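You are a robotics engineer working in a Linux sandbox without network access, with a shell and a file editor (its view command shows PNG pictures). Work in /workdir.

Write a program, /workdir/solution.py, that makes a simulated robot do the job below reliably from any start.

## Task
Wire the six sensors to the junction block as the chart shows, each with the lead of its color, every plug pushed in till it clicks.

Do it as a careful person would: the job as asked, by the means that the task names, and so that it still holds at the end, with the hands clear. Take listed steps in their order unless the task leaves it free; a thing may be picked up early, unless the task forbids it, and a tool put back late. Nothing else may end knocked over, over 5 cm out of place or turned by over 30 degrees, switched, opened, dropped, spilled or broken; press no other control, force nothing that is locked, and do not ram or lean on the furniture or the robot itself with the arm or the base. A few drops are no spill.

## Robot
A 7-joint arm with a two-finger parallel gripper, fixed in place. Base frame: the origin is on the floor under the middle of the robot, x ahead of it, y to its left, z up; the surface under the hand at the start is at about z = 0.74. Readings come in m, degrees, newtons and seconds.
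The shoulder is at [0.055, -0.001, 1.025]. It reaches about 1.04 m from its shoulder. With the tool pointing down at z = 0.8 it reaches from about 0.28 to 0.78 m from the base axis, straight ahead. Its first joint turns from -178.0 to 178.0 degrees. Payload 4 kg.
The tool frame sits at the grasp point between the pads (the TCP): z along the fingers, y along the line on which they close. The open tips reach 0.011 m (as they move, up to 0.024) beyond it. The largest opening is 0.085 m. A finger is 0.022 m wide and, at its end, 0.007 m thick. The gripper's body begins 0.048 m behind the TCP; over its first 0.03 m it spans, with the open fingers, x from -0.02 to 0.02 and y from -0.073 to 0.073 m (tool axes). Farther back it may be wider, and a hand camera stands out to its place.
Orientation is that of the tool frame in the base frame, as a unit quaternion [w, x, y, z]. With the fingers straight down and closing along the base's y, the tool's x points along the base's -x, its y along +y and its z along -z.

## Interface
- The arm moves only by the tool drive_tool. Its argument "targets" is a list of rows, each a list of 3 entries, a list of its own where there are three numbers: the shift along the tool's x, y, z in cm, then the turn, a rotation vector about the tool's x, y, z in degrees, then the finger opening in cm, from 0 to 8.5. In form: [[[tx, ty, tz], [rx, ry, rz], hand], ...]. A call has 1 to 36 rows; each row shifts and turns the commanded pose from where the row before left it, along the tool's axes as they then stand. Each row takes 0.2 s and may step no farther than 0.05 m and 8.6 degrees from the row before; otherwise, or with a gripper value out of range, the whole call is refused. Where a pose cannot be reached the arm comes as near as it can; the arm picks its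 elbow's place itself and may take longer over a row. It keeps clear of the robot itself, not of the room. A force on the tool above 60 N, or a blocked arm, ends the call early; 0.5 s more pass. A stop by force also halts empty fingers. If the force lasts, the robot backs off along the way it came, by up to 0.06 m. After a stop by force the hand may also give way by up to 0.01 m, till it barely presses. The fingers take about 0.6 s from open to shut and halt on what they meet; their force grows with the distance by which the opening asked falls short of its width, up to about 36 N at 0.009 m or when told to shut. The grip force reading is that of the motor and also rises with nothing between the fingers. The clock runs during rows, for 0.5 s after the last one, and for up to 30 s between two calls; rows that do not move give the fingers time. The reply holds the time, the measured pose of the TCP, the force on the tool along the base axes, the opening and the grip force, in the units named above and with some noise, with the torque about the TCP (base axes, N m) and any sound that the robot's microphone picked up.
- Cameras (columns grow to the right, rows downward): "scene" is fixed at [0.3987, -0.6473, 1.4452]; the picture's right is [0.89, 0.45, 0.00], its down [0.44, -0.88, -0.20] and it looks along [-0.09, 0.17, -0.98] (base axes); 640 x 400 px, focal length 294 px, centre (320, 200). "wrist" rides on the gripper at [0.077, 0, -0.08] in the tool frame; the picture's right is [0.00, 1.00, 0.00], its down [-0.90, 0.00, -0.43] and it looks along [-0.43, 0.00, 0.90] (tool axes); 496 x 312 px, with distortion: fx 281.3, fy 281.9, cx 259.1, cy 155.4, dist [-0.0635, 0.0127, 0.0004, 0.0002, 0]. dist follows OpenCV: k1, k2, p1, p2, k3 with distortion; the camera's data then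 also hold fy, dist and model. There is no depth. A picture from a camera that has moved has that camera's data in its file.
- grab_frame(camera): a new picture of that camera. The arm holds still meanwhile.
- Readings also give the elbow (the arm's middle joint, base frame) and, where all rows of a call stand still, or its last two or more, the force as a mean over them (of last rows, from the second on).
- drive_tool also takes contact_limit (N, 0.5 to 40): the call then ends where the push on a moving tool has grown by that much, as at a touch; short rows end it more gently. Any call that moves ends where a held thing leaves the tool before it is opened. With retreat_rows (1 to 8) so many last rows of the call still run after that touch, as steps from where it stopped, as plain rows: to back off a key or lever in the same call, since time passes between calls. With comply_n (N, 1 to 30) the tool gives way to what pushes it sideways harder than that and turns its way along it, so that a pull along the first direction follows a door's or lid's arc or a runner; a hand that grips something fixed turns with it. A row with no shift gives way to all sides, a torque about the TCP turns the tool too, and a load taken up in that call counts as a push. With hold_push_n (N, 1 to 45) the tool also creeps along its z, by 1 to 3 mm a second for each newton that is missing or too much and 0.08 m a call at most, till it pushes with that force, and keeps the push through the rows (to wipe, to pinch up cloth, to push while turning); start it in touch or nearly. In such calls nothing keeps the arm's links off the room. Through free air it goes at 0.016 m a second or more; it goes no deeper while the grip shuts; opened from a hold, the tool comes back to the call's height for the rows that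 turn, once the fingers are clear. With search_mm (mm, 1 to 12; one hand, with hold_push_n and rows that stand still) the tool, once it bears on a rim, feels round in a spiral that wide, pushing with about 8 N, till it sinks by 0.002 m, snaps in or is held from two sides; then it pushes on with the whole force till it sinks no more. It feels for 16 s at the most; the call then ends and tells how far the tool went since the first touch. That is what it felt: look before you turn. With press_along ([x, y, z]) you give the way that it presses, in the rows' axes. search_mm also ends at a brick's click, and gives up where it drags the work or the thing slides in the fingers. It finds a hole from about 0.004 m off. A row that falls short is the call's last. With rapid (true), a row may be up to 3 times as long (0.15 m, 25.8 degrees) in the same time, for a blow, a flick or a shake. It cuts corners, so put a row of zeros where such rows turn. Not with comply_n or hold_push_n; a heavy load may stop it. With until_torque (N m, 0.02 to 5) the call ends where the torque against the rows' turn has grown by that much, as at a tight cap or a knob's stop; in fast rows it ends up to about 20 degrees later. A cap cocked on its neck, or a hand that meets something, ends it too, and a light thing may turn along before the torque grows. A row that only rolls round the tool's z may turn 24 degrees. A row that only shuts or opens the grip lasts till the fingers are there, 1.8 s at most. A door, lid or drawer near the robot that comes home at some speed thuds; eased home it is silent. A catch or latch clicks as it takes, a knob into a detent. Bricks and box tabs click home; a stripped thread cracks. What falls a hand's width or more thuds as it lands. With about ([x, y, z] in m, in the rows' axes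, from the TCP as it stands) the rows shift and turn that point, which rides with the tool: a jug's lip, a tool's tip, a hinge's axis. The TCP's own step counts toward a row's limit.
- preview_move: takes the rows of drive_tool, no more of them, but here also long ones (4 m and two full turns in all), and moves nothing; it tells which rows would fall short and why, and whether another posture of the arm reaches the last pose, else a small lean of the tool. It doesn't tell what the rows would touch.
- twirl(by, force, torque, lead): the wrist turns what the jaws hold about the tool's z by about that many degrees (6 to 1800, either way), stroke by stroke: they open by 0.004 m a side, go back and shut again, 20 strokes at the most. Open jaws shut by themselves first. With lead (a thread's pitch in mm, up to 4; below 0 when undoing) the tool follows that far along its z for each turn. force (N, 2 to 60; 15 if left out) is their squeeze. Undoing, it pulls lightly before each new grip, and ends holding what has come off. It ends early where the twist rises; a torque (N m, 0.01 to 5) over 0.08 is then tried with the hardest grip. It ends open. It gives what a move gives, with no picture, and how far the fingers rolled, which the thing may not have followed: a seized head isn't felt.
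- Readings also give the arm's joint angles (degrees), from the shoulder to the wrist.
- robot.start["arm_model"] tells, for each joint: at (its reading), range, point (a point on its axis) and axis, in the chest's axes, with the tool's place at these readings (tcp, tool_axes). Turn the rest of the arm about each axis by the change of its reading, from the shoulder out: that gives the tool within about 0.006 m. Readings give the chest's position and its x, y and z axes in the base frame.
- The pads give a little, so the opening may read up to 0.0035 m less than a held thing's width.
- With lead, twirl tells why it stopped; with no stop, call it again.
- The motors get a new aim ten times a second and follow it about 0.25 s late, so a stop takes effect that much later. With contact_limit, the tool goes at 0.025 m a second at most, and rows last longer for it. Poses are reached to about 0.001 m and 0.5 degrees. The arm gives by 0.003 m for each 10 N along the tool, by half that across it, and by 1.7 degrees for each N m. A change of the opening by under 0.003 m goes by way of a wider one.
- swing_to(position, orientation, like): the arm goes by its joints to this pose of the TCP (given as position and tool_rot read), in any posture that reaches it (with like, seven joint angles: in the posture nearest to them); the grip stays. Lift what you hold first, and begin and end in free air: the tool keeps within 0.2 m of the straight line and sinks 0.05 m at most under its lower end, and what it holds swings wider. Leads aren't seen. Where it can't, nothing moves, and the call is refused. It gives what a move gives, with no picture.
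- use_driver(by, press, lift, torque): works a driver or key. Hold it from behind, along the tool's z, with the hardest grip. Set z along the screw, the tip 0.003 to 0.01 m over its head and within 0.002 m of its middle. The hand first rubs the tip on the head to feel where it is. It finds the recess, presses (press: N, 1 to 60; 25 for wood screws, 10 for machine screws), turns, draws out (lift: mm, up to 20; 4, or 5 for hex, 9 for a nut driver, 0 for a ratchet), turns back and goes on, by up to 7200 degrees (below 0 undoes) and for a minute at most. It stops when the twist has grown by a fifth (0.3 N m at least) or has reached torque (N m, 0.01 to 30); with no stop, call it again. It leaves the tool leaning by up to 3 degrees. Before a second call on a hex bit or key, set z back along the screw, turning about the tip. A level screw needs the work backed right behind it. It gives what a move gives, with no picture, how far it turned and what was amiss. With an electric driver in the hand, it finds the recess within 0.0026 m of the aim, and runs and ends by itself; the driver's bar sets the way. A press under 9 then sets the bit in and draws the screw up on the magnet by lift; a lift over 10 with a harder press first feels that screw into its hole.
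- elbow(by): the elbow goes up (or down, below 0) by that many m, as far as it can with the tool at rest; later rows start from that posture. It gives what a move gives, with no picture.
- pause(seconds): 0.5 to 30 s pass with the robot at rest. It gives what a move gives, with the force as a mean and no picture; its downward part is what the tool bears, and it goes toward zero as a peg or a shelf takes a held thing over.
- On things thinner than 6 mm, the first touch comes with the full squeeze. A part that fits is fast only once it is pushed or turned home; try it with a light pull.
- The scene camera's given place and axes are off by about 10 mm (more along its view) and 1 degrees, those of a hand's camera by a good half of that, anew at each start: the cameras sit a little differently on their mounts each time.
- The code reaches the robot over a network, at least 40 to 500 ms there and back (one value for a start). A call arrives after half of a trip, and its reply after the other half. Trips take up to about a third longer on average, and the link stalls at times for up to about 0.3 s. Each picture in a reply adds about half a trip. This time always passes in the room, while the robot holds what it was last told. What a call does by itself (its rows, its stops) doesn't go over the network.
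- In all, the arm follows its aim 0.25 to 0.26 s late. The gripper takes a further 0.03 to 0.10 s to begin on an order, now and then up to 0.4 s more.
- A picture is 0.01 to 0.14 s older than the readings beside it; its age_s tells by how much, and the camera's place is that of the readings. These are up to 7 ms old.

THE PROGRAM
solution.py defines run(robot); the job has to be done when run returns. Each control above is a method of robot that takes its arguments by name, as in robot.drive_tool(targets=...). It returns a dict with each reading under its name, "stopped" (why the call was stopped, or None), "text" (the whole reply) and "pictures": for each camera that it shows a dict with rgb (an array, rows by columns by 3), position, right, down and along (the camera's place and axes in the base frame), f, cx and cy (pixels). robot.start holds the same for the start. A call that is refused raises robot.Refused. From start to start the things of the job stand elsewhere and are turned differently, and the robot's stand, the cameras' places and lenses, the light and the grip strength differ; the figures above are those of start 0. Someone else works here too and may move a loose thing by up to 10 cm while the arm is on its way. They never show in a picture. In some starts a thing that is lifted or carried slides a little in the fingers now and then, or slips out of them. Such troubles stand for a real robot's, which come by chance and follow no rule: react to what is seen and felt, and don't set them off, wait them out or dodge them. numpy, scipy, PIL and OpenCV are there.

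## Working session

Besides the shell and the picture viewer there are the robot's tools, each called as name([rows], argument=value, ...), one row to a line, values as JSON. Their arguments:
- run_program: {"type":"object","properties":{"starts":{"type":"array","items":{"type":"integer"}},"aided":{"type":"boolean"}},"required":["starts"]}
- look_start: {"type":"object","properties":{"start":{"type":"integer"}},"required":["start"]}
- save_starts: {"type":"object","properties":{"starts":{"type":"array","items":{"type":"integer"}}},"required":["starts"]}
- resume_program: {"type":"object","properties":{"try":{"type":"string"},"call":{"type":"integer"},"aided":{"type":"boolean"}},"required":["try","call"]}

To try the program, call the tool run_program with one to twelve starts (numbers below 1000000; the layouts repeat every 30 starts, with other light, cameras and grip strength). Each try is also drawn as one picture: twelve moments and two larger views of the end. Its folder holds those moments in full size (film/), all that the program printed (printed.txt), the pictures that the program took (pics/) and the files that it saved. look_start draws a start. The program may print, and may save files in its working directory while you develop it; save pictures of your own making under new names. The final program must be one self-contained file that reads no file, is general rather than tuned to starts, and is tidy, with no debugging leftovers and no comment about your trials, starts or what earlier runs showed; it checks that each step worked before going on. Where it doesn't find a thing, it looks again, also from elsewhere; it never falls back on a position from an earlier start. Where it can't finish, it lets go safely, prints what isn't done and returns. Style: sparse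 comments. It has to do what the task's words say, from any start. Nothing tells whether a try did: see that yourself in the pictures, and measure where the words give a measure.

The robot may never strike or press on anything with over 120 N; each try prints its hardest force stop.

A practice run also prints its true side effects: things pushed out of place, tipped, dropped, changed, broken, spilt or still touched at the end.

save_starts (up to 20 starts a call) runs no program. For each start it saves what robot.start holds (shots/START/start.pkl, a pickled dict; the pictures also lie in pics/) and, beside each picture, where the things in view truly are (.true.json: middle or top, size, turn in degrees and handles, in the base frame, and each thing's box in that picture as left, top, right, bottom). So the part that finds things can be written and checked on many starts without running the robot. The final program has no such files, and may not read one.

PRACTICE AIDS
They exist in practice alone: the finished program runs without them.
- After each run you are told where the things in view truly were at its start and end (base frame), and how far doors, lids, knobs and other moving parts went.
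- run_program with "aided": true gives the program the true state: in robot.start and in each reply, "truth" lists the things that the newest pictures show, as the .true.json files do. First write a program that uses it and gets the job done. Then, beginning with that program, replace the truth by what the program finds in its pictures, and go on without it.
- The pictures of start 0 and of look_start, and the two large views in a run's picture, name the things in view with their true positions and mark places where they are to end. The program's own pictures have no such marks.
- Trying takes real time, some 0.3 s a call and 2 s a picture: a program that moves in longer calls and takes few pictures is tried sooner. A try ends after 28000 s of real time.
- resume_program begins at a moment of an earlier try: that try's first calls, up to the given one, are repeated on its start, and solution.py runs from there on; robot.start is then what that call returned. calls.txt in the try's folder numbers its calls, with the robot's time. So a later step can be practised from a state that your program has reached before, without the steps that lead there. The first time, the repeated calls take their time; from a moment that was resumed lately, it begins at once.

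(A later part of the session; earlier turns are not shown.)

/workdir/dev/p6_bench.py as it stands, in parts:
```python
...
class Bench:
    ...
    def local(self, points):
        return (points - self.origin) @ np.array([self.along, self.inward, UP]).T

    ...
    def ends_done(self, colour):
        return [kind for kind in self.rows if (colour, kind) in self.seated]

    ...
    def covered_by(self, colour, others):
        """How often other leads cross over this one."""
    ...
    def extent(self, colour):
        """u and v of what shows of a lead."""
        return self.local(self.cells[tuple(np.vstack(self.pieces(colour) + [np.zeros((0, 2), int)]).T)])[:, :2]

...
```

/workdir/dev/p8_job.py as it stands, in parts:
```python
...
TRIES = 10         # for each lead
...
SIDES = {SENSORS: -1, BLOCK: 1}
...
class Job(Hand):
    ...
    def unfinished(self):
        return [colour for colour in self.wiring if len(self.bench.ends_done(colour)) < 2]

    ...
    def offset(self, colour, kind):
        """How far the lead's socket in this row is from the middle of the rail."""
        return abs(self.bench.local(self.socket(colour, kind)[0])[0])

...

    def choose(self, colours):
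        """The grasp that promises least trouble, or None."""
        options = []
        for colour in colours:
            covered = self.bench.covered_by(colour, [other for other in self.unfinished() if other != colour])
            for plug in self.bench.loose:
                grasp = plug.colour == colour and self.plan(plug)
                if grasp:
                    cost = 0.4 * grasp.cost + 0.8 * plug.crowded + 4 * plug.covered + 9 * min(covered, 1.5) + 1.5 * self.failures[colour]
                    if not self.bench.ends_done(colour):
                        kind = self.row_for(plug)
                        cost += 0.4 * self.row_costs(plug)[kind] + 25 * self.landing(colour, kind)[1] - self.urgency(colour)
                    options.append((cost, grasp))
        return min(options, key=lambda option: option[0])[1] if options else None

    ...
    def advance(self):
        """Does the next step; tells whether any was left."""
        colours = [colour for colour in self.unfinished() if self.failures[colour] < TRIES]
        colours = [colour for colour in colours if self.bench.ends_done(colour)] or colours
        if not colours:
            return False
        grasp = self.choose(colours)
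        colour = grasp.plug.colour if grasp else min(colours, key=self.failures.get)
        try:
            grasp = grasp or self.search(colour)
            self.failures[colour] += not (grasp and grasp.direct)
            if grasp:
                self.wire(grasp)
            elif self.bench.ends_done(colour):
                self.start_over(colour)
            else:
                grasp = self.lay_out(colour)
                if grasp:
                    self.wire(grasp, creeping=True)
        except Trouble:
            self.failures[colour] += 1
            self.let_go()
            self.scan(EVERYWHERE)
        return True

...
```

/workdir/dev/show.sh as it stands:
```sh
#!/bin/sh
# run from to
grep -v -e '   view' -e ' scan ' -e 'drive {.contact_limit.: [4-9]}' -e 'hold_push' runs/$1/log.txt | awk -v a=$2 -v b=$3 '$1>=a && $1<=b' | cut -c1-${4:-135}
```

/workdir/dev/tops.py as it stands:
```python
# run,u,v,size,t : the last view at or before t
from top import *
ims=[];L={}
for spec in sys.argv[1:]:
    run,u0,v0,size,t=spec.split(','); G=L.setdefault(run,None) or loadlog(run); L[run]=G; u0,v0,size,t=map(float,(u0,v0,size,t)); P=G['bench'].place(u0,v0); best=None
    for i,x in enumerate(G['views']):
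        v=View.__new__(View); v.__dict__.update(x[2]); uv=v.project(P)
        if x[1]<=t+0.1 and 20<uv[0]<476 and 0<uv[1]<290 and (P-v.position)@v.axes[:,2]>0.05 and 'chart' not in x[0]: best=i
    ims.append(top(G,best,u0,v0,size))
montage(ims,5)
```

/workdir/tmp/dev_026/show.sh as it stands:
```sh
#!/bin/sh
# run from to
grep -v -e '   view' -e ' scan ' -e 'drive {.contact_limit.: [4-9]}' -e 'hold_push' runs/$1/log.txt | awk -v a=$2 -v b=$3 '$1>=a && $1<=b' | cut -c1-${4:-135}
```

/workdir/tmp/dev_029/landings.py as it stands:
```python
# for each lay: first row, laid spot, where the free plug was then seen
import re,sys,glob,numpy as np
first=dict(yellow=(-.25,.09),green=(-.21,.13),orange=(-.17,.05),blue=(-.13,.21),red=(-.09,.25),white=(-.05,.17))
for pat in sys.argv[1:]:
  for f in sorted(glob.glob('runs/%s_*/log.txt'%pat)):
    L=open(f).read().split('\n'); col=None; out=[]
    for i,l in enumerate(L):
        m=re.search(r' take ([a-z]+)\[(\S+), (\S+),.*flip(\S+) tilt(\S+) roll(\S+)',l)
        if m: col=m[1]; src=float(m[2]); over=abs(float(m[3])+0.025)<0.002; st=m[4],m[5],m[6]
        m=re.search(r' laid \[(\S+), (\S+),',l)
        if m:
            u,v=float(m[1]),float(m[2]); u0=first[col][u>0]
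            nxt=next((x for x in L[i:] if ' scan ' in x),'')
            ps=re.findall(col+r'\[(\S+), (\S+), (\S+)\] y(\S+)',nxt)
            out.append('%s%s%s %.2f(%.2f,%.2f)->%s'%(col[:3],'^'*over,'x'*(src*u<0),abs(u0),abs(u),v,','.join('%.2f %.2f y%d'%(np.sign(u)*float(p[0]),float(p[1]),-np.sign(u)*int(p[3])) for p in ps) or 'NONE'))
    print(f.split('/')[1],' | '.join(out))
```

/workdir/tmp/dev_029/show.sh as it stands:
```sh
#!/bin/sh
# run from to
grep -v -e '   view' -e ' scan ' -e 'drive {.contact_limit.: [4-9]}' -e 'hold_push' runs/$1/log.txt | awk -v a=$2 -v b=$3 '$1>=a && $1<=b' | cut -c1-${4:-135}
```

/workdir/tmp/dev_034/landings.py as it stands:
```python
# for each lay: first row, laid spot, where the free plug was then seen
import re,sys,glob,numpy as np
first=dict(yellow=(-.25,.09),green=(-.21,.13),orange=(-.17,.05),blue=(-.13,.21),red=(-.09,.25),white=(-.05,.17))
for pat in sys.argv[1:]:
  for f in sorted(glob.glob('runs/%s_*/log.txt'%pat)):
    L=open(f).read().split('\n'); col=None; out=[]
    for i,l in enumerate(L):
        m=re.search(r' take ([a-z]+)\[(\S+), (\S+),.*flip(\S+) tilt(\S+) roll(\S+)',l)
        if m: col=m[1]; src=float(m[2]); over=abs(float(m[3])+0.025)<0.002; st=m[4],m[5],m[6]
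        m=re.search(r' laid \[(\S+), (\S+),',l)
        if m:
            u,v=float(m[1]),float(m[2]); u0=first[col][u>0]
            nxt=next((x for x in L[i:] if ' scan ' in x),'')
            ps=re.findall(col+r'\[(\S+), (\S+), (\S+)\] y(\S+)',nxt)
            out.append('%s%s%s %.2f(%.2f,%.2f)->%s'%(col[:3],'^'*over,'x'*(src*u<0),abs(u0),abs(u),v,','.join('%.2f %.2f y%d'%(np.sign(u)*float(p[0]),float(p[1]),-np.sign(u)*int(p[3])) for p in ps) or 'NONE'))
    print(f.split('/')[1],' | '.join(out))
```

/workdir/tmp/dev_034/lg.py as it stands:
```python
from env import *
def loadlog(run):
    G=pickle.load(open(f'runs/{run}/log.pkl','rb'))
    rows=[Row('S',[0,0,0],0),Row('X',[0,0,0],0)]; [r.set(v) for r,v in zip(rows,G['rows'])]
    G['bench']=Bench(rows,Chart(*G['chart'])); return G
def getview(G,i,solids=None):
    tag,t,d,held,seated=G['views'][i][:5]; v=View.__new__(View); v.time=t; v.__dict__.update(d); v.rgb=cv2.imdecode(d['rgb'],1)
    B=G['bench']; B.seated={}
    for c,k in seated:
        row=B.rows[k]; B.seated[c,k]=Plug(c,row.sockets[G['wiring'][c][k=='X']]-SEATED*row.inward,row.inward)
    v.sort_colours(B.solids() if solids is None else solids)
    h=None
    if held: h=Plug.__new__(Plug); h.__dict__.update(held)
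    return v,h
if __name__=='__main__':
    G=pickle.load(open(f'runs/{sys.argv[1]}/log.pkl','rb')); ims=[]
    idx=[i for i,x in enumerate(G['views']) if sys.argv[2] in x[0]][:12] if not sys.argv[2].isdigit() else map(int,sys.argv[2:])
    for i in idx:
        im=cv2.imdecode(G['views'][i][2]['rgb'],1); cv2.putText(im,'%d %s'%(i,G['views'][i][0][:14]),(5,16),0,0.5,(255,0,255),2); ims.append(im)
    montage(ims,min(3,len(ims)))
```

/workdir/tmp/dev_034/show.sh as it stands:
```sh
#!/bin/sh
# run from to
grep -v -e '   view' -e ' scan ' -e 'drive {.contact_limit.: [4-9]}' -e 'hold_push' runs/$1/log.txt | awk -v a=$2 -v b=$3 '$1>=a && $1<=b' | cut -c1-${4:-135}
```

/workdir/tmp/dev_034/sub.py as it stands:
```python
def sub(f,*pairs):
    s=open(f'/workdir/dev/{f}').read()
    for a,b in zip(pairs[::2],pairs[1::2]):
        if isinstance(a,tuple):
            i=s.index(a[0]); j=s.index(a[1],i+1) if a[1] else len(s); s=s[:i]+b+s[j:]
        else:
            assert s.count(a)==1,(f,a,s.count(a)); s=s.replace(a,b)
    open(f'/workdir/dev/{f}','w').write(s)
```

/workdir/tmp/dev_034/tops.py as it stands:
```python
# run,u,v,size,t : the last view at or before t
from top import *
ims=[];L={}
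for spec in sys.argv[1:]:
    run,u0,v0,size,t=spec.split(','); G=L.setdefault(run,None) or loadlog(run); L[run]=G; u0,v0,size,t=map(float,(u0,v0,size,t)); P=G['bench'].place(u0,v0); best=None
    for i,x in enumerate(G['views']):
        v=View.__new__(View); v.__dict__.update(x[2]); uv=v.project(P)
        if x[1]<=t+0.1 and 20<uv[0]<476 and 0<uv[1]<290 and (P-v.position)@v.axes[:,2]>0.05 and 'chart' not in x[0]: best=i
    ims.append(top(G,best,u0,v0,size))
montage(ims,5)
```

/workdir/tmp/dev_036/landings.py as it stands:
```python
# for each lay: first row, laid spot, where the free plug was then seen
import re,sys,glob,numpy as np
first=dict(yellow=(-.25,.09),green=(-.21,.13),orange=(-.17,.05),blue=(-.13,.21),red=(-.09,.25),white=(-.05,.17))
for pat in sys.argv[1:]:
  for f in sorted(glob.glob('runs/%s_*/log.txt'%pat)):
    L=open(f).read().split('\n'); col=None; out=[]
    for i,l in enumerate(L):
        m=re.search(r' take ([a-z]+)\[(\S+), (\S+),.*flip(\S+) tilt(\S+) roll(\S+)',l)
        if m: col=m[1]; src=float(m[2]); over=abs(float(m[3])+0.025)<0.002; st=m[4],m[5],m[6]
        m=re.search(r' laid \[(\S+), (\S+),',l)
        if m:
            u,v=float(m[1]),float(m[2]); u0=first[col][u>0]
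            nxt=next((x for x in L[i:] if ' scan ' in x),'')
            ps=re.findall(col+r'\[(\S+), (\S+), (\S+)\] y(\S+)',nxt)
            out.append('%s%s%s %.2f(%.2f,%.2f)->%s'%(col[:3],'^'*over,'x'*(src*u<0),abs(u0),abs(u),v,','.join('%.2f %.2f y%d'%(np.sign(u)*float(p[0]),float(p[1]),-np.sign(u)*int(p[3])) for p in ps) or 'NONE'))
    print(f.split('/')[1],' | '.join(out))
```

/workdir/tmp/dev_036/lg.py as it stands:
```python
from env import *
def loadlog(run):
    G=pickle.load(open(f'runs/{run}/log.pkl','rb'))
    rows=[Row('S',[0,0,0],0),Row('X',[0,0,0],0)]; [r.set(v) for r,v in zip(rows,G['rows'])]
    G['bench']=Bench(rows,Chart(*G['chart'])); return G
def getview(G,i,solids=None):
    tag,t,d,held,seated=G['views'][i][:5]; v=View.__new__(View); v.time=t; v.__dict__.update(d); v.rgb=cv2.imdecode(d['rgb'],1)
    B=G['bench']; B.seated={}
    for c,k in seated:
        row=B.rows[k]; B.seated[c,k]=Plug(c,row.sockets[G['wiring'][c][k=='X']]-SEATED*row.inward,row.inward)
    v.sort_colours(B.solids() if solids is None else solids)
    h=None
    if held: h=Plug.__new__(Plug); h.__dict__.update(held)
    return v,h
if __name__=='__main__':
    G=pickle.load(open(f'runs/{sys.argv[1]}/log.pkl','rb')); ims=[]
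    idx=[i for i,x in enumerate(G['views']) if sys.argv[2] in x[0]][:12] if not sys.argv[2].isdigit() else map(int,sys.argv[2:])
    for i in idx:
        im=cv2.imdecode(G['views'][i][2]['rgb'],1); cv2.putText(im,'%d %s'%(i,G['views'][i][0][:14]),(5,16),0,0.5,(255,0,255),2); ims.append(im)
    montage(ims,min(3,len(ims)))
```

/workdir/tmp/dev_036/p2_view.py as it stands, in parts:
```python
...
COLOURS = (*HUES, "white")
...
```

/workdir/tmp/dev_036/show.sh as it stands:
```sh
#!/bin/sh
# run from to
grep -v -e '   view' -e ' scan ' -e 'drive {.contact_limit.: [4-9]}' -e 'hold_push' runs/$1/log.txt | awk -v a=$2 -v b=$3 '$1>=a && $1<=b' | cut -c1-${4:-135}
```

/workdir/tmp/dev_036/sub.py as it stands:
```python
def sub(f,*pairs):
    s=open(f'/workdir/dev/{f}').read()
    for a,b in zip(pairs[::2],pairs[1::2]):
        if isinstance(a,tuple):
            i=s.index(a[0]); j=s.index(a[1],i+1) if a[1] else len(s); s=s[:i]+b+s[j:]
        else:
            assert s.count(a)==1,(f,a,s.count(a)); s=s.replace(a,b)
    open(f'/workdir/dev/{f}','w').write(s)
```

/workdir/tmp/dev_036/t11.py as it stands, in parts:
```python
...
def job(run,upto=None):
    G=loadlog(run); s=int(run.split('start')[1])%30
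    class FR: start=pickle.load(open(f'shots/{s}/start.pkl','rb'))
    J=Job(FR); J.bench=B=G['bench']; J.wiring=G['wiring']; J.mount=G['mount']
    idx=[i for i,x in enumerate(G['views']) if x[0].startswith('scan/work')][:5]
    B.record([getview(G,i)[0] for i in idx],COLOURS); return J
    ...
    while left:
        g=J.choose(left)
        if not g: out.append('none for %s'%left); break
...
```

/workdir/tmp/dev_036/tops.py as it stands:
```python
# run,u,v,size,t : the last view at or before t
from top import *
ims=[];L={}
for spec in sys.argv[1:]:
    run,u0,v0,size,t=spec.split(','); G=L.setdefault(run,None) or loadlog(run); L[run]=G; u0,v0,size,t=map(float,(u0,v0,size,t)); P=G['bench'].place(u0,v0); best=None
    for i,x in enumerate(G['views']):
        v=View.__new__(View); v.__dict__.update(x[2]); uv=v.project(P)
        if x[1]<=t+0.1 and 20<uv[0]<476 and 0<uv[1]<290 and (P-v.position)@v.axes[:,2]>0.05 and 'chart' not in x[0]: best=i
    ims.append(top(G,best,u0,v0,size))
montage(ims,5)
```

View /workdir/tmp/a.png

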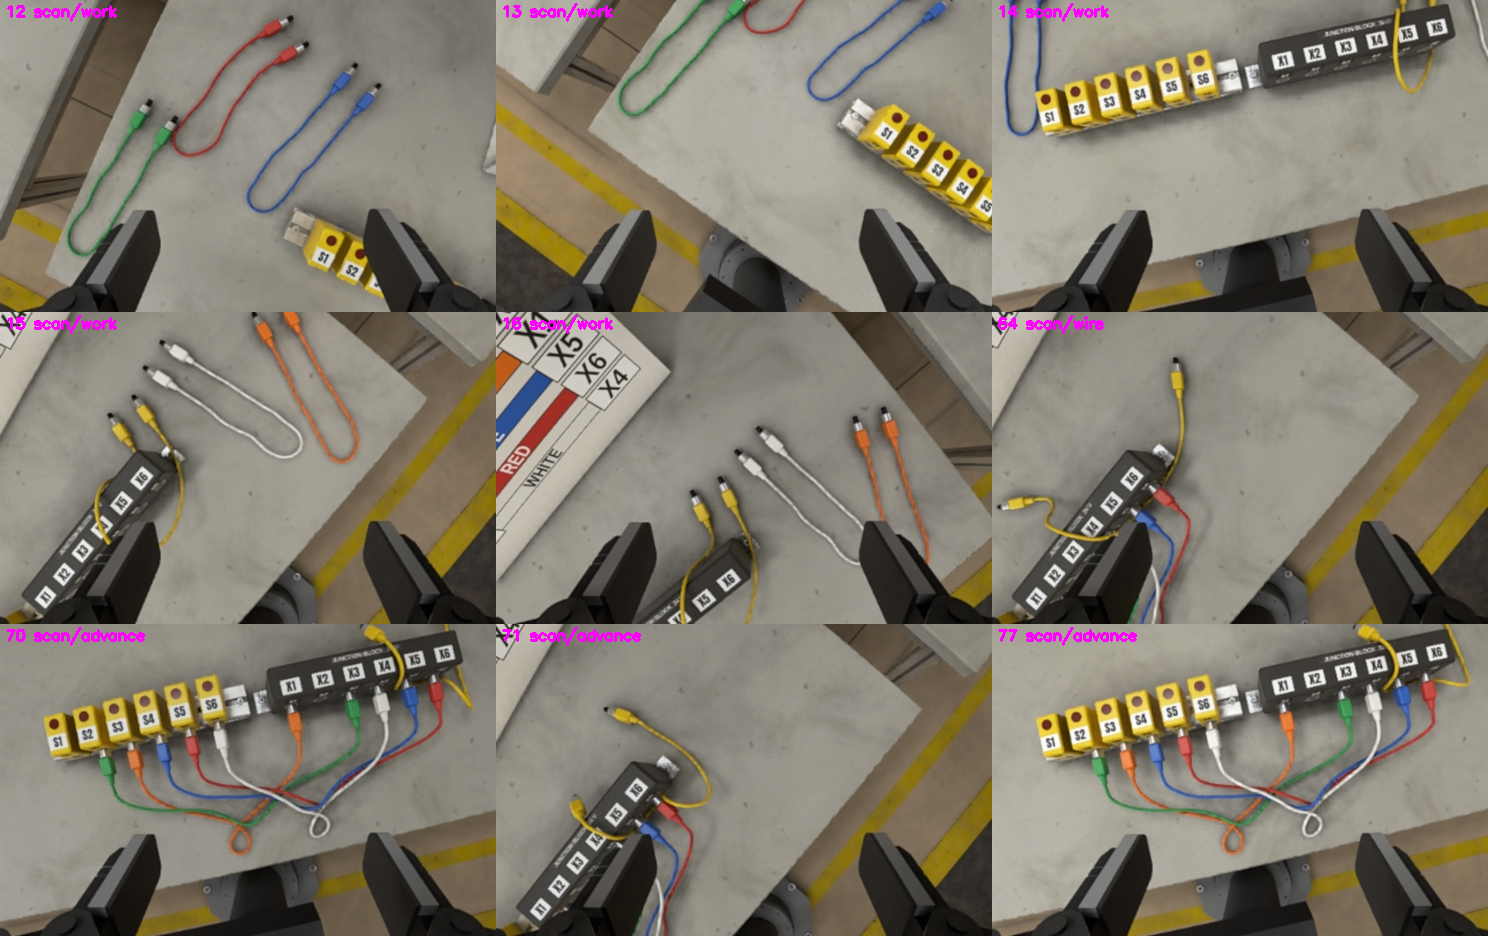

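```bash
cd /workdir; cat > dev/t21.py <<'EOF'
from t11 import *
for run in sys.argv[1:]:
    try: J=job(run)
    except Exception as e: print(run,'-',e); continue
    B=J.bench; out=[]
    for c in COLOURS:
        u,v=B.extent(c).T
        n=[np.sum((abs(u)<a)&(v<b)) for a,b in ((0.3,0.06),(0.27,0.0),(0.25,0.0))]
        cu,cv=B.local(B.cells)[...,:2].transpose(2,0,1); raw=np.sum((B.layers[c]>0.4)&(abs(cu)<0.27)&(cv<0)&(cv>-0.15))
        if n[0]>20 or raw>20:
            g=J.choose([c])
            out.append('%s %s raw%d cov%d %s'%(c,list(map(int,n)),raw,B.covered_by(c,[o for o in COLOURS if o!=c]),g and ('direct' if g.direct else 'indirect')))
    order=[l.split()[2].split('[')[0][:3] for l in open(f'runs/{run}/log.txt') if 'WIRE' in l]; order=list(dict.fromkeys(order))
    print(run,int(run.split('start')[1])%30,out,order)
EOF
(python3 dev/t21.py $(ls runs | grep -e '^040') > tmp/o1.txt &  python3 dev/t21.py $(ls runs | grep -e '^036' -e '^034') > tmp/o2.txt; wait); cat tmp/o1.txt tmp/o2.txt
```

```text
040_start182 2 ['yellow [448, 387, 280] raw330 cov0 direct'] ['ora', 'gre', 'red', 'blu', 'whi', 'yel']
040_start184 4 ['yellow [34, 0, 0] raw0 cov0 direct', 'blue [27, 0, 0] raw0 cov0 direct'] ['ora', 'gre', 'whi', 'yel', 'red', 'blu']
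040_start185 5 ['yellow [167, 0, 0] raw0 cov0 direct'] ['gre', 'whi', 'yel', 'red', 'ora', 'blu']
040_start187 7 ['yellow [97, 0, 0] raw0 cov0 direct'] ['gre', 'red', 'ora', 'yel', 'blu', 'whi']
040_start192 12 ['yellow [27, 0, 0] raw0 cov0 direct', 'blue [367, 0, 0] raw0 cov0 direct'] ['gre', 'ora', 'blu', 'whi', 'red', 'yel']
040_start193 13 ['yellow [284, 0, 0] raw0 cov0 direct', 'blue [49, 0, 0] raw0 cov0 direct'] ['ora', 'yel', 'gre', 'blu', 'red', 'whi']
040_start194 14 [] ['whi', 'blu', 'yel', 'gre', 'ora', 'red']
040_start196 16 ['blue [507, 142, 0] raw115 cov0 direct', 'white [21, 0, 0] raw0 cov3 direct'] ['gre', 'ora', 'blu', 'red', 'yel', 'whi']
040_start202 22 ['yellow [454, 413, 340] raw356 cov0 direct'] ['gre', 'ora', 'yel', 'red', 'blu', 'whi']
040_start204 24 ['yellow [89, 0, 0] raw0 cov0 direct'] ['ora', 'whi', 'red', 'yel', 'blu', 'gre']
040_start207 27 ['yellow [840, 480, 186] raw408 cov0 direct'] ['gre', 'yel', 'whi', 'red', 'blu', 'ora']
040_start209 29 ['blue [337, 0, 0] raw0 cov0 direct'] ['ora', 'gre', 'blu', 'red', 'yel', 'whi']
034_start127 7 ['yellow [93, 0, 0] raw0 cov0 direct'] ['gre', 'whi', 'ora', 'yel', 'blu', 'red']
034_start136 16 ['blue [582, 166, 0] raw140 cov0 direct'] ['gre', 'ora', 'blu', 'red', 'yel']
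034_start142 22 ['yellow [378, 328, 248] raw277 cov0 direct'] ['gre', 'ora', 'yel', 'red', 'blu', 'whi']
034_start94 4 ['yellow [40, 0, 0] raw0 cov0 direct', 'blue [29, 0, 0] raw0 cov0 direct'] ['yel', 'gre', 'red', 'ora', 'blu', 'whi']
036_start153 3 ['yellow [485, 0, 0] raw0 cov0 direct', 'blue [22, 0, 0] raw0 cov0 direct'] ['gre', 'whi', 'ora', 'red', 'blu', 'yel']
036_start155 5 ['yellow [174, 0, 0] raw0 cov0 direct'] ['gre', 'whi', 'yel', 'red', 'blu', 'ora']
036_start156 6 ['yellow [591, 58, 0] raw51 cov0 direct'] ['ora', 'yel', 'red', 'whi', 'blu', 'gre']
036_start159 9 ['yellow [392, 0, 0] raw0 cov0 direct', 'blue [23, 0, 0] raw0 cov0 direct'] ['gre', 'whi', 'yel', 'red', 'ora', 'blu']
036_start160 10 ['yellow [29, 0, 0] raw0 cov0 direct'] ['gre', 'ora', 'red', 'blu', 'yel', 'whi']
036_start162 12 ['yellow [26, 0, 0] raw0 cov0 direct', 'blue [370, 0, 0] raw0 cov0 direct'] ['gre', 'ora', 'yel', 'whi', 'blu', 'red']
036_start163 13 ['yellow [322, 0, 0] raw0 cov0 direct', 'blue [63, 0, 0] raw0 cov0 direct'] ['ora', 'yel', 'blu', 'gre', 'whi', 'red']
036_start164 14 [] ['whi', 'blu', 'yel', 'ora', 'gre', 'red']
036_start167 17 [] ['gre', 'ora', 'yel', 'blu', 'red', 'whi']
036_start168 18 ['yellow [999, 496, 273] raw436 cov0 direct'] ['gre', 'ora', 'whi', 'yel', 'blu', 'red']
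036_start170 20 [] ['ora', 'gre', 'red', 'blu', 'yel', 'whi']
036_start173 23 [] ['gre', 'whi', 'red', 'ora', 'blu', 'yel']
```

```bash
cd /workdir/dev; python3 - <<'EOF'
from sub import sub
sub('p8_job.py',
'''    def choose(self, colours):
''','''    def due(self):
        """The leads to work on now: a half-wired one, or else those whose plugs would not pin another lead under them."""
        colours = [colour for colour in self.unfinished() if self.failures[colour] < TRIES]
        extents = {colour: self.bench.extent(colour).T for colour in colours}

        def pins(colour, other):
            u, v = extents[other]
            return any(np.sum((v < 0) & (side * u > 0) & (side * u < self.offset(colour, kind) + 0.02)) > 25 for kind, side in SIDES.items())

        return ([colour for colour in colours if self.bench.ends_done(colour)]
                or [colour for colour in colours if not any(pins(colour, other) for other in colours if other != colour)] or colours)

    def choose(self, colours):
''',
'''        colours = [colour for colour in self.unfinished() if self.failures[colour] < TRIES]
        colours = [colour for colour in colours if self.bench.ends_done(colour)] or colours
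        if not colours:
''','''        colours = self.due()
        if not colours:
''')
sub('t11.py','g=J.choose(left)','g=J.choose(J.due())')
EOF
cd ..; python3 dev/t11.py 040_start182 040_start196 040_start202 040_start207 036_start168 036_start156 | cut -c1-330
```

```text
040_start182 ora*S p1.0 v0 (-0.41 -0.02 c0.00) greS p1.0 v0 (-0.41 -0.02 c0.00) yel*S p0.0 v0 (-0.41 -0.02 c0.00) red*X p0.8 v0 (0.49 -0.04 c0.03) whiX p0.0 v0 (0.41 -0.02 c0.00) blu*X p0.0 v0 (0.41 -0.02 c0.00) 4s
040_start196 greS p0.9 v0 (-0.41 -0.02 c0.00) ora*S p0.8 v0 (-0.41 -0.02 c0.00) blu*X p0.0 v0 (0.41 -0.02 c0.01) red*X p0.4 v0 (0.41 -0.02 c0.01) yel*S p0.0 v1 (-0.41 -0.02 c0.00) whiX p0.2 v0 (0.41 -0.02 c0.00) 17s
040_start202 greS p1.0 v0 (-0.49 -0.05 c0.06) yel*S p0.0 v0 (-0.49 -0.05 c0.06) ora*S p0.6 v0 (-0.38 -0.05 c0.08) whiX p0.1 v0 (0.41 -0.02 c0.00) red*X p0.2 v0 (0.41 -0.02 c0.00) blu*X p0.0 v0 (0.41 -0.02 c0.00) 7s
040_start207 greS p0.7 v0 (-0.41 -0.04 c0.01) yel*S p0.0 v0 (-0.41 -0.04 c0.01) ora*S p0.4 v0 (-0.41 -0.04 c0.01) whiX p0.6 v0 (0.41 -0.02 c0.00) red*X p0.4 v0 (0.41 -0.02 c0.00) blu*X p0.0 v0 (0.41 -0.02 c0.00) 8s
036_start168 greS p0.8 v0 (-0.49 -0.05 c0.05) ora*S p1.0 v0 (-0.48 -0.06 c0.09) yelX p0.0 v0 (0.40 -0.04 c0.03) whiX p0.4 v0 (0.41 -0.02 c0.00) blu*X p0.1 v0 (0.41 -0.02 c0.00) red*X p0.0 v0 (0.41 -0.02 c0.00) 6s
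036_start156 ora*S p0.7 v0 (-0.45 -0.06 c0.04) yel*S p0.0 v0 (-0.48 -0.04 c0.03) red*X p0.4 v0 (0.41 -0.02 c0.00) greS p0.3 v0 (-0.41 -0.02 c0.00) whiX p0.3 v0 (0.41 -0.02 c0.00) blu*X p0.0 v0 (0.41 -0.02 c0.00) 7s
```

```bash
cd /workdir; python3 dev/landings.py 040 | cut -c1-400; python3 dev/tops.py 040_start193,-0.22,-0.05,0.4,279 040_start193,-0.22,-0.05,0.4,385 040_start193,-0.22,-0.05,0.4,274  040_start193,0.22,-0.05,0.4,1256 040_start194,0.22,-0.05,0.4,229 040_start185,-0.22,-0.05,0.4,763 040_start202,-0.22,-0.05,0.4,438 040_start202,-0.22,-0.05,0.4,737 040_start202,-0.22,-0.05,0.4,785 040_start202,-0.3,-0.05,0.4,900 040_start202,-0.3,-0.05,0.4,955 040_start202,-0.22,-0.05,0.4,1003 040_start207,-0.22,-0.05,0.4,1415
```

```text
040_start182 orax 0.17(0.41,-0.02)->0.41 -0.03 y40 | gre 0.21(0.41,-0.02)->0.45 -0.00 y34 | redx 0.25(0.49,-0.03)->0.47 -0.02 y51 | blu 0.13(0.41,-0.02)->0.40 -0.02 y41 | whi 0.17(0.41,-0.02)->0.31 -0.01 y23
040_start184 orax 0.17(0.41,-0.02)->0.38 -0.03 y32 | gre 0.21(0.41,-0.02)->0.40 -0.03 y33 | whi 0.17(0.45,-0.04)->0.42 -0.07 y56 | yelx 0.25(0.41,-0.02)->0.31 -0.03 y-14 | blux 0.21(0.41,-0.02)->0.42 -0.03 y26 | redx 0.25(0.41,-0.02)->0.44 0.03 y19
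040_start185 gre 0.21(0.47,-0.05)->0.07 -0.06 y-73,0.49 -0.05 y68 | gre 0.21(0.38,-0.06)->0.43 -0.06 y56 | whi 0.17(0.42,-0.02)->0.40 0.01 y31 | yelx 0.25(0.49,-0.03)->NONE | yel^ 0.25(0.44,-0.06)->0.40 -0.07 y0 | redx 0.25(0.41,-0.02)->0.43 0.00 y22 | orax 0.17(0.41,-0.02)->0.39 0.01 y37 | blux 0.21(0.41,-0.02)->0.41 -0.04 y36
040_start187 gre 0.21(0.38,-0.06)->0.42 -0.03 y32 | redx 0.25(0.39,-0.05)->0.41 -0.01 y21 | yelx 0.25(0.44,-0.03)->0.46 -0.02 y29 | blu 0.13(0.41,-0.02)->0.38 -0.03 y42 | orax 0.17(0.41,-0.02)->0.23 -0.15 y87 | whi 0.17(0.41,-0.02)->0.41 -0.03 y39
040_start192 gre 0.21(0.42,-0.04)->0.48 -0.08 y53 | orax 0.17(0.42,-0.04)->0.41 -0.03 y40 | blu 0.13(0.41,-0.02)->0.37 0.00 y33 | whi 0.17(0.41,-0.02)->0.41 -0.02 y34 | redx 0.25(0.41,-0.02)->0.42 -0.01 y21 | yelx 0.25(0.41,-0.02)->0.30 -0.02 y-3
040_start193 orax 0.17(0.45,-0.04)->NONE | ora^ 0.17(0.40,-0.06)->NONE | ora^x 0.05(0.38,-0.06)->0.40 -0.11 y27 | yelx 0.25(0.46,-0.04)->0.34 -0.04 y15 | gre 0.21(0.43,-0.03)->0.45 0.01 y32 | blux 0.21(0.49,-0.03)->0.46 -0.09 y63 | red 0.09(0.38,-0.03)->NONE | red^ 0.09(0.38,0.03)->0.29 0.09 y22 | whi 0.17(0.41,-0.02)->0.42 -0.02 y41
040_start194 whi 0.17(0.43,-0.04)->0.30 0.01 y6 | whi^ 0.17(0.40,0.01)->0.40 0.02 y26 | blux 0.21(0.41,-0.02)->0.43 -0.01 y31 | yelx 0.25(0.38,-0.05)->0.43 -0.04 y31 | gre 0.21(0.38,-0.03)->0.37 -0.00 y15 | orax 0.17(0.41,-0.02)->0.32 0.02 y19 | redx 0.25(0.41,-0.02)->0.42 -0.02 y19
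040_start196 gre 0.21(0.41,-0.02)->0.43 -0.00 y31 | orax 0.17(0.41,-0.02)->0.41 -0.03 y39 | blux 0.21(0.41,-0.02)->0.33 -0.02 y0 | redx 0.25(0.41,-0.02)->0.42 0.12 y3,0.59 -0.02 y65 | red 0.25(0.47,-0.02)->0.48 -0.01 y34 | yelx 0.25(0.41,-0.02)->0.44 0.01 y21 | whi 0.17(0.41,-0.02)->0.41 -0.03 y40
040_start202 gre 0.21(0.49,-0.05)->0.46 -0.09 y50 | orax 0.17(0.38,-0.06)->NONE | ora^ 0.17(0.47,-0.05)->0.41 -0.06 y25 | yelx 0.25(0.49,-0.05)->0.59 -0.12 y104 | yel^ 0.25(0.38,-0.05)->0.41 -0.05 y60 | yel^x 0.09(0.38,-0.03)->0.34 -0.06 y94 | redx 0.25(0.41,-0.02)->0.42 0.03 y12 | blux 0.21(0.41,-0.02)->0.42 -0.02 y30 | whi 0.17(0.41,-0.02)->0.32 -0.06 y49
040_start204 orax 0.17(0.47,-0.06)->0.47 -0.07 y58 | whi 0.17(0.41,-0.02)->0.41 -0.03 y41 | redx 0.25(0.41,-0.02)->0.43 0.01 y22 | yelx 0.25(0.47,-0.04)->0.45 -0.01 y34 | blux 0.21(0.41,-0.02)->0.41 0.02 y23 | gre 0.21(0.41,-0.02)->0.42 -0.02 y29
040_start207 gre 0.21(0.41,-0.04)->0.39 -0.02 y22 | yelx 0.25(0.41,-0.04)->0.45 0.04 y17 | whi 0.17(0.41,-0.02)->NONE | redx 0.25(0.41,-0.02)->0.42 0.02 y15 | blux 0.21(0.41,-0.02)->0.42 -0.02 y32 | orax 0.17(0.41,-0.02)->0.33 -0.03 y52 | ora 0.17(0.45,0.03)->0.28 -0.03 y-4 | ora^x 0.05(0.38,-0.05)->0.30 -0.13 y42
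040_start209 orax 0.17(0.40,-0.05)->0.41 -0.01 y35 | gre 0.21(0.42,-0.02)->0.43 -0.03 y34 | blu 0.13(0.41,-0.02)->0.37 -0.00 y34 | redx 0.25(0.46,-0.03)->0.47 -0.02 y35 | yelx 0.25(0.41,-0.02)->0.43 -0.01 y21 | whi 0.17(0.41,-0.02)->0.42 -0.03 y42
```

View /workdir/tmp/a.png

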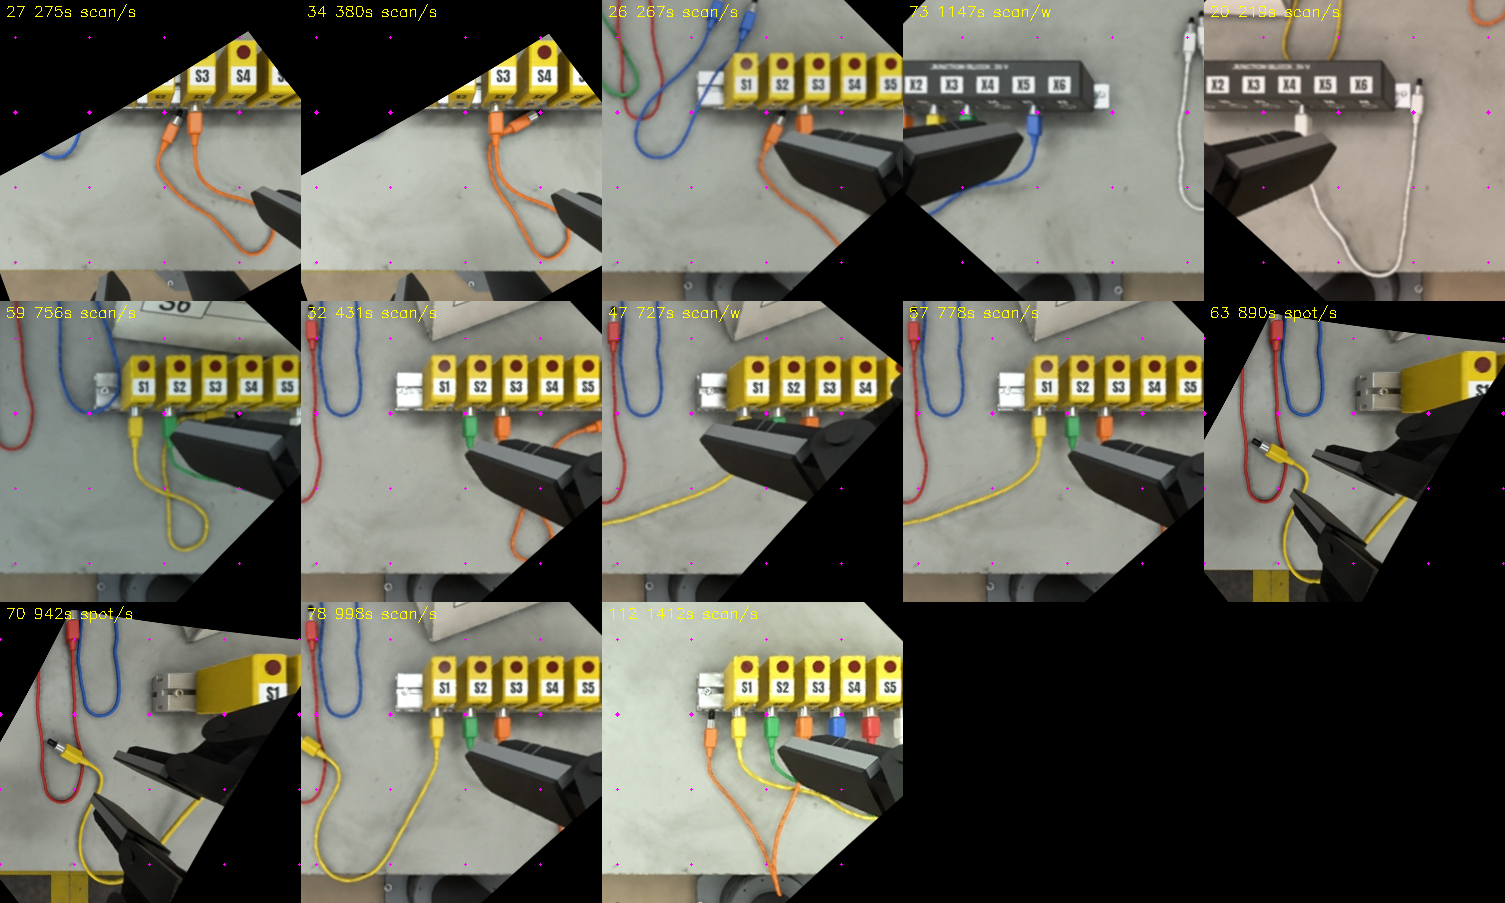

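```bash
cd /workdir; awk '$1>1160 && $1<1260' runs/040_start184/log.txt | cut -c1-250; echo; dev/show.sh 040_start185 100 420 200; echo; awk '$1>1170 && $1<1425' runs/040_start207/log.txt | grep -v view | cut -c1-200
```

```text
1161.7    view 84 scan/search [-9, 20, -23, 114, 22, 24, -22]
1161.7 scan red[-0.45, 0.159, 0.007] y-8 p0 b0.91 n0.80 crowded
1165.5    view 85 scan/search [-16, 35, -19, 88, 20, 34, -15]
1165.5 scan red[-0.446, 0.156, 0.007] y-21 p0 b0.95 n0.75 crowded; red[-0.463, 0.165, 0.007] y-30 p0 b0.95 n0.76 crowded
1165.5 DRAG red
1165.5  hold [-0.461, 0.122, 0.025] 0.014
1169.0    view 86 scan/lay_out [-19, 40, -15, 90, 21, 28, -16]
1169.0 scan red[-0.446, 0.156, 0.007] y-21 p0 b0.95 n0.83 crowded; red[-0.463, 0.165, 0.007] y-31 p0 b0.94 n0.84 crowded
1169.0  hold [-0.462, 0.123, 0.025] 0.014
1193.0  set down [-0.32, 0.16, 0.0]
1196.8    view 87 scan/lay_out [-33, 29, -18, 99, 17, 30, -13]
1196.8 scan red[-0.345, 0.206, 0.007] y-9 p0 b0.94 n0.72; red[-0.457, 0.184, 0.007] y-1 p0 b0.91 n0.76
1196.8 WIRE red[-0.345, 0.206, 0.007] y-9 p0 b0.94 n0.72 flip1 tilt0 roll0 op0.026 cost0.0 direct []
1200.8      drive {} stop= heard=None F=[0.2, -0.1, 0.1] w=0.0256 j=[-21.0, 77.5, -6.5, 2.6, 6.5, 98.8, -33.6] 
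1200.8 !! TROUBLE in travel the arm did not get there | None | w 0.0256 [-0.34, 0.23, 0.122]  a turn about the tool's z of: [140.0, -200.0]
1205.9    view 88 scan/advance [-26, 24, -18, 82, 10, 50, -7]
1209.4    view 89 scan/advance [-6, 1, -4, 110, 0, 44, 0]
1214.2    view 90 scan/advance [-61, -16, -2, 124, -8, 48, 18]
1218.3    view 91 scan/advance [-97, 10, 1, 101, -6, 45, 13]
1223.1    view 92 scan/advance [-86, 29, -3, 73, -1, 54, 7]
1223.1 scan red[-0.438, 0.278, 0.007] y2 p0 b0.92 n0.57; red[-0.595, 0.16, 0.007] y55 p0 b0.94 n0.79
1223.1 WIRE red[-0.595, 0.16, 0.007] y55 p0 b0.94 n0.79 flip1 tilt20 roll0 op0.026 cost0.7 direct []
1234.0    view 93 spot/sight/pick_up [-16, 68, -19, 27, 10, 68, 20]
1238.4    view 94 spot/sight/pick_up [-10, 62, -19, 44, 14, 56, 8]
1238.4  sight red[-0.596, 0.161, 0.007] y71 p0 b0.95 n0.86
1238.4  take red[-0.596, 0.161, 0.007] y71 p0 b0.95 n0.86 flip1 tilt20 roll0 op0.026 cost1.1 direct 
1246.8  took 0.0148 c[-1.1, -0.0, 21.3] pitch19.9 yaw-0.0 off [ 0.5 -0.6  0.5]

 102.4 WIRE green[-0.505, 0.045, 0.007] y-4 p0 b0.90 n0.79 flip1 tilt0 roll0 op0.026 cost0.0 direct []
 120.2  sight green[-0.505, 0.045, 0.007] y-5 p0 b0.92 n0.86
 120.2  take green[-0.505, 0.045, 0.007] y-5 p0 b0.92 n0.86 flip1 tilt0 roll0 op0.026 cost0.0 direct 
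 128.3  took 0.0152 c[0.2, -0.0, 19.6] pitch0.2 yaw0.0 off [-0.3  0.   1. ]
 136.5 !! TROUBLE in carry the lead caught or slipped | stopped in row 7: the held thing left the tool; the commanded pose is now the measured one | w 0.0001 [-0.508, 0.007, 0.184] 
 136.5 !! TROUBLE in wire the lead caught or slipped | stopped in row 7: the held thing left the tool; the commanded pose is now the measured one | w 0.0001 [-0.508, 0.007, 0.184] 
 158.0 WIRE green[-0.495, 0.079, 0.007] y-1 p0 b0.91 n0.76 flip1 tilt10 roll0 op0.026 cost0.3 direct []
 176.1  sight green[-0.538, 0.084, 0.007] y15 p0 b0.93 n0.87
 183.9  sight green[-0.538, 0.084, 0.007] y16 p0 b0.92 n0.77 crowded
 183.9  take green[-0.538, 0.084, 0.007] y16 p0 b0.92 n0.77 crowded flip1 tilt40 roll16 op0.026 cost6.0 direct 
 190.8  took 0.0163 c[-8.4, 0.0, 27.7] pitch40.1 yaw0.0 off [2.  0.3 3.2]
 229.0  laid [-0.47, -0.05, 0.0]
 237.0  refit c[-9.3, 1.2, 27.2] pitch41.6 yaw-0.9 0.0156
 262.2  pushed False [] off [-6.5 12.   0.6]
 262.2  did not stay
 268.1 !! TROUBLE in refit_held the plug does not sit well in the fingers | None | w 0.0001 [-0.211, -0.071, 0.086] 
 292.0 WIRE green[-0.49, -0.046, 0.007] y68 p0 b0.90 n0.59 flip1 tilt0 roll0 op0.026 cost0.0 direct []
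 312.3  sight green[-0.491, -0.045, 0.007] y67 p0 b0.92 n0.82
 312.3  take green[-0.491, -0.045, 0.007] y67 p0 b0.92 n0.82 flip1 tilt0 roll0 op0.026 cost0.0 direct 
 320.4  took 0.015 c[-0.1, 0.0, 19.1] pitch-0.1 yaw0.0 off [-0.1  0.4  0.5]
 358.1  laid [-0.38, -0.06, 0.0]
 366.3  refit c[-0.5, 0.2, 19.4] pitch-0.1 yaw-0.3 0.0148
 378.0  pushed True ['snap'] off [0.1 1.3 0.6]
 387.7 WIRE green[-0.428, -0.062, 0.007] y56 p0 b0.88 n0.60 crowded flip1 tilt0 roll0 op0.026 cost0.0 direct ['S']
 397.4  sight green[-0.428, -0.062, 0.007] y54 p0 b0.92 n0.83 crowded
 397.4  take green[-0.428, -0.062, 0.007] y54 p0 b0.92 n0.83 crowded flip1 tilt0 roll0 op0.026 cost0.0 direct 
 405.2  took 0.0151 c[-1.2, 0.0, 18.7] pitch0.0 yaw0.0 off [ 0.4 -0.1 -0.4]

1171.5  set down [0.38, 0.14, 0.0]
1174.3 scan orange[0.438, 0.164, 0.007] y-32 p0 b0.93 n0.83; orange[0.481, 0.154, 0.007] y-62 p0 b0.93 n0.82
1174.3 WIRE orange[0.481, 0.154, 0.007] y-62 p0 b0.93 n0.82 flip1 tilt20 roll0 op0.026 cost1.5 direct []
1180.2  sight orange[0.524, 0.168, 0.007] y-76 p0 b0.94 n0.86
1180.2  take orange[0.524, 0.168, 0.007] y-76 p0 b0.94 n0.86 flip1 tilt30 roll0 op0.026 cost1.0 direct DRIFT [-3.6 -6.9  0. ]
1186.5      drive {} stop= heard=None F=[-0.4, -0.3, -0.5] w=0.0494 j=[-77.0, 87.8, 27.0, 2.0, -5.7, 69.0, -47.0] 
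1187.9  took 0.0155 c[11.0, -0.0, 30.9] pitch29.8 yaw0.0 off [-17.5 -32.6   1.6]
1242.6  laid [-0.41, -0.02, 0.0]
1250.2  refit c[12.0, 0.1, 31.3] pitch29.5 yaw0.5 0.0155
1272.1      drive {'hold_push_n': 24, 'search_mm': 6} stop=row 3: it sank and bears again, or heard=None F=[-5.4, 5.24, 1.32] w=0.0155 j= [0.0267, -0.0316, 0.0042]
1274.3      drive {'hold_push_n': 30} stop= heard=None F=[-19.52, 14.83, 11.73] w=0.0155 j= 
1275.3  pushed False [] off [ 4.4 32.2  3.6]
1281.9 RESEAT ('orange', 'S')
1281.9  take orange[-0.17, -0.025, 0.04] y0 p0 b0.00 n0.00 flip1 tilt0 roll0 op0.026 cost0.0 INDIRECT 
1294.0 !! TROUBLE in close_on the fingers missed | None | w 0.026 [-0.168, -0.023, 0.139] 
1313.1 scan orange[-0.331, -0.033, 0.007] y52 p0 b0.75 n0.73
1313.1 WIRE orange[-0.331, -0.033, 0.007] y52 p0 b0.75 n0.73 flip1 tilt0 roll0 op0.026 cost0.0 direct []
1324.0  sight orange[-0.331, -0.034, 0.007] y52 p0 b0.93 n0.86
1324.0  take orange[-0.331, -0.034, 0.007] y52 p0 b0.93 n0.86 flip1 tilt0 roll0 op0.026 cost0.0 direct 
1331.5  took 0.0149 c[0.4, 0.0, 18.2] pitch-0.0 yaw0.0 off [-0.4  0.5 -0.3]
1377.9  laid [-0.45, 0.03, 0.0]
1385.8  refit c[-1.0, -0.6, 18.4] pitch-1.2 yaw0.1 0.0148
1392.9      drive {'hold_push_n': 24, 'search_mm': 6} stop=row 3: it sank and bears again, or heard=snap F=[-7.28, 7.19, 1.6] w=0.0148 j= [0.007, -0.0069, 0.0006]
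1393.9  pushed True ['snap'] off [-0.5  1.8  0. ]
1395.7      drive {'contact_limit': 5} stop=row 6: the force on the tool chang heard=None F=[0.6, -0.5, 0.2] w=0.0148 j= 
1401.5 scan orange[-0.277, -0.033, 0.007] y-4 p0 b0.88 n0.75
1401.5 SEARCH orange
1405.4 scan orange[-0.277, -0.032, 0.007] y-3 p0 b0.91 n0.69
1412.3 scan orange[-0.277, -0.032, 0.007] y-3 p0 b0.87 n0.41
1417.2 scan orange[-0.277, -0.032, 0.007] y0 p0 b0.86 n0.31
1421.3 scan orange[-0.277, -0.032, 0.007] y0 p0 b0.86 n0.31
1421.3 START OVER orange
1421.3  take orange[-0.17, -0.025, 0.04] y0 p0 b0.00 n0.00 flip1 tilt0 roll0 op0.026 cost0.0 INDIRECT 
```

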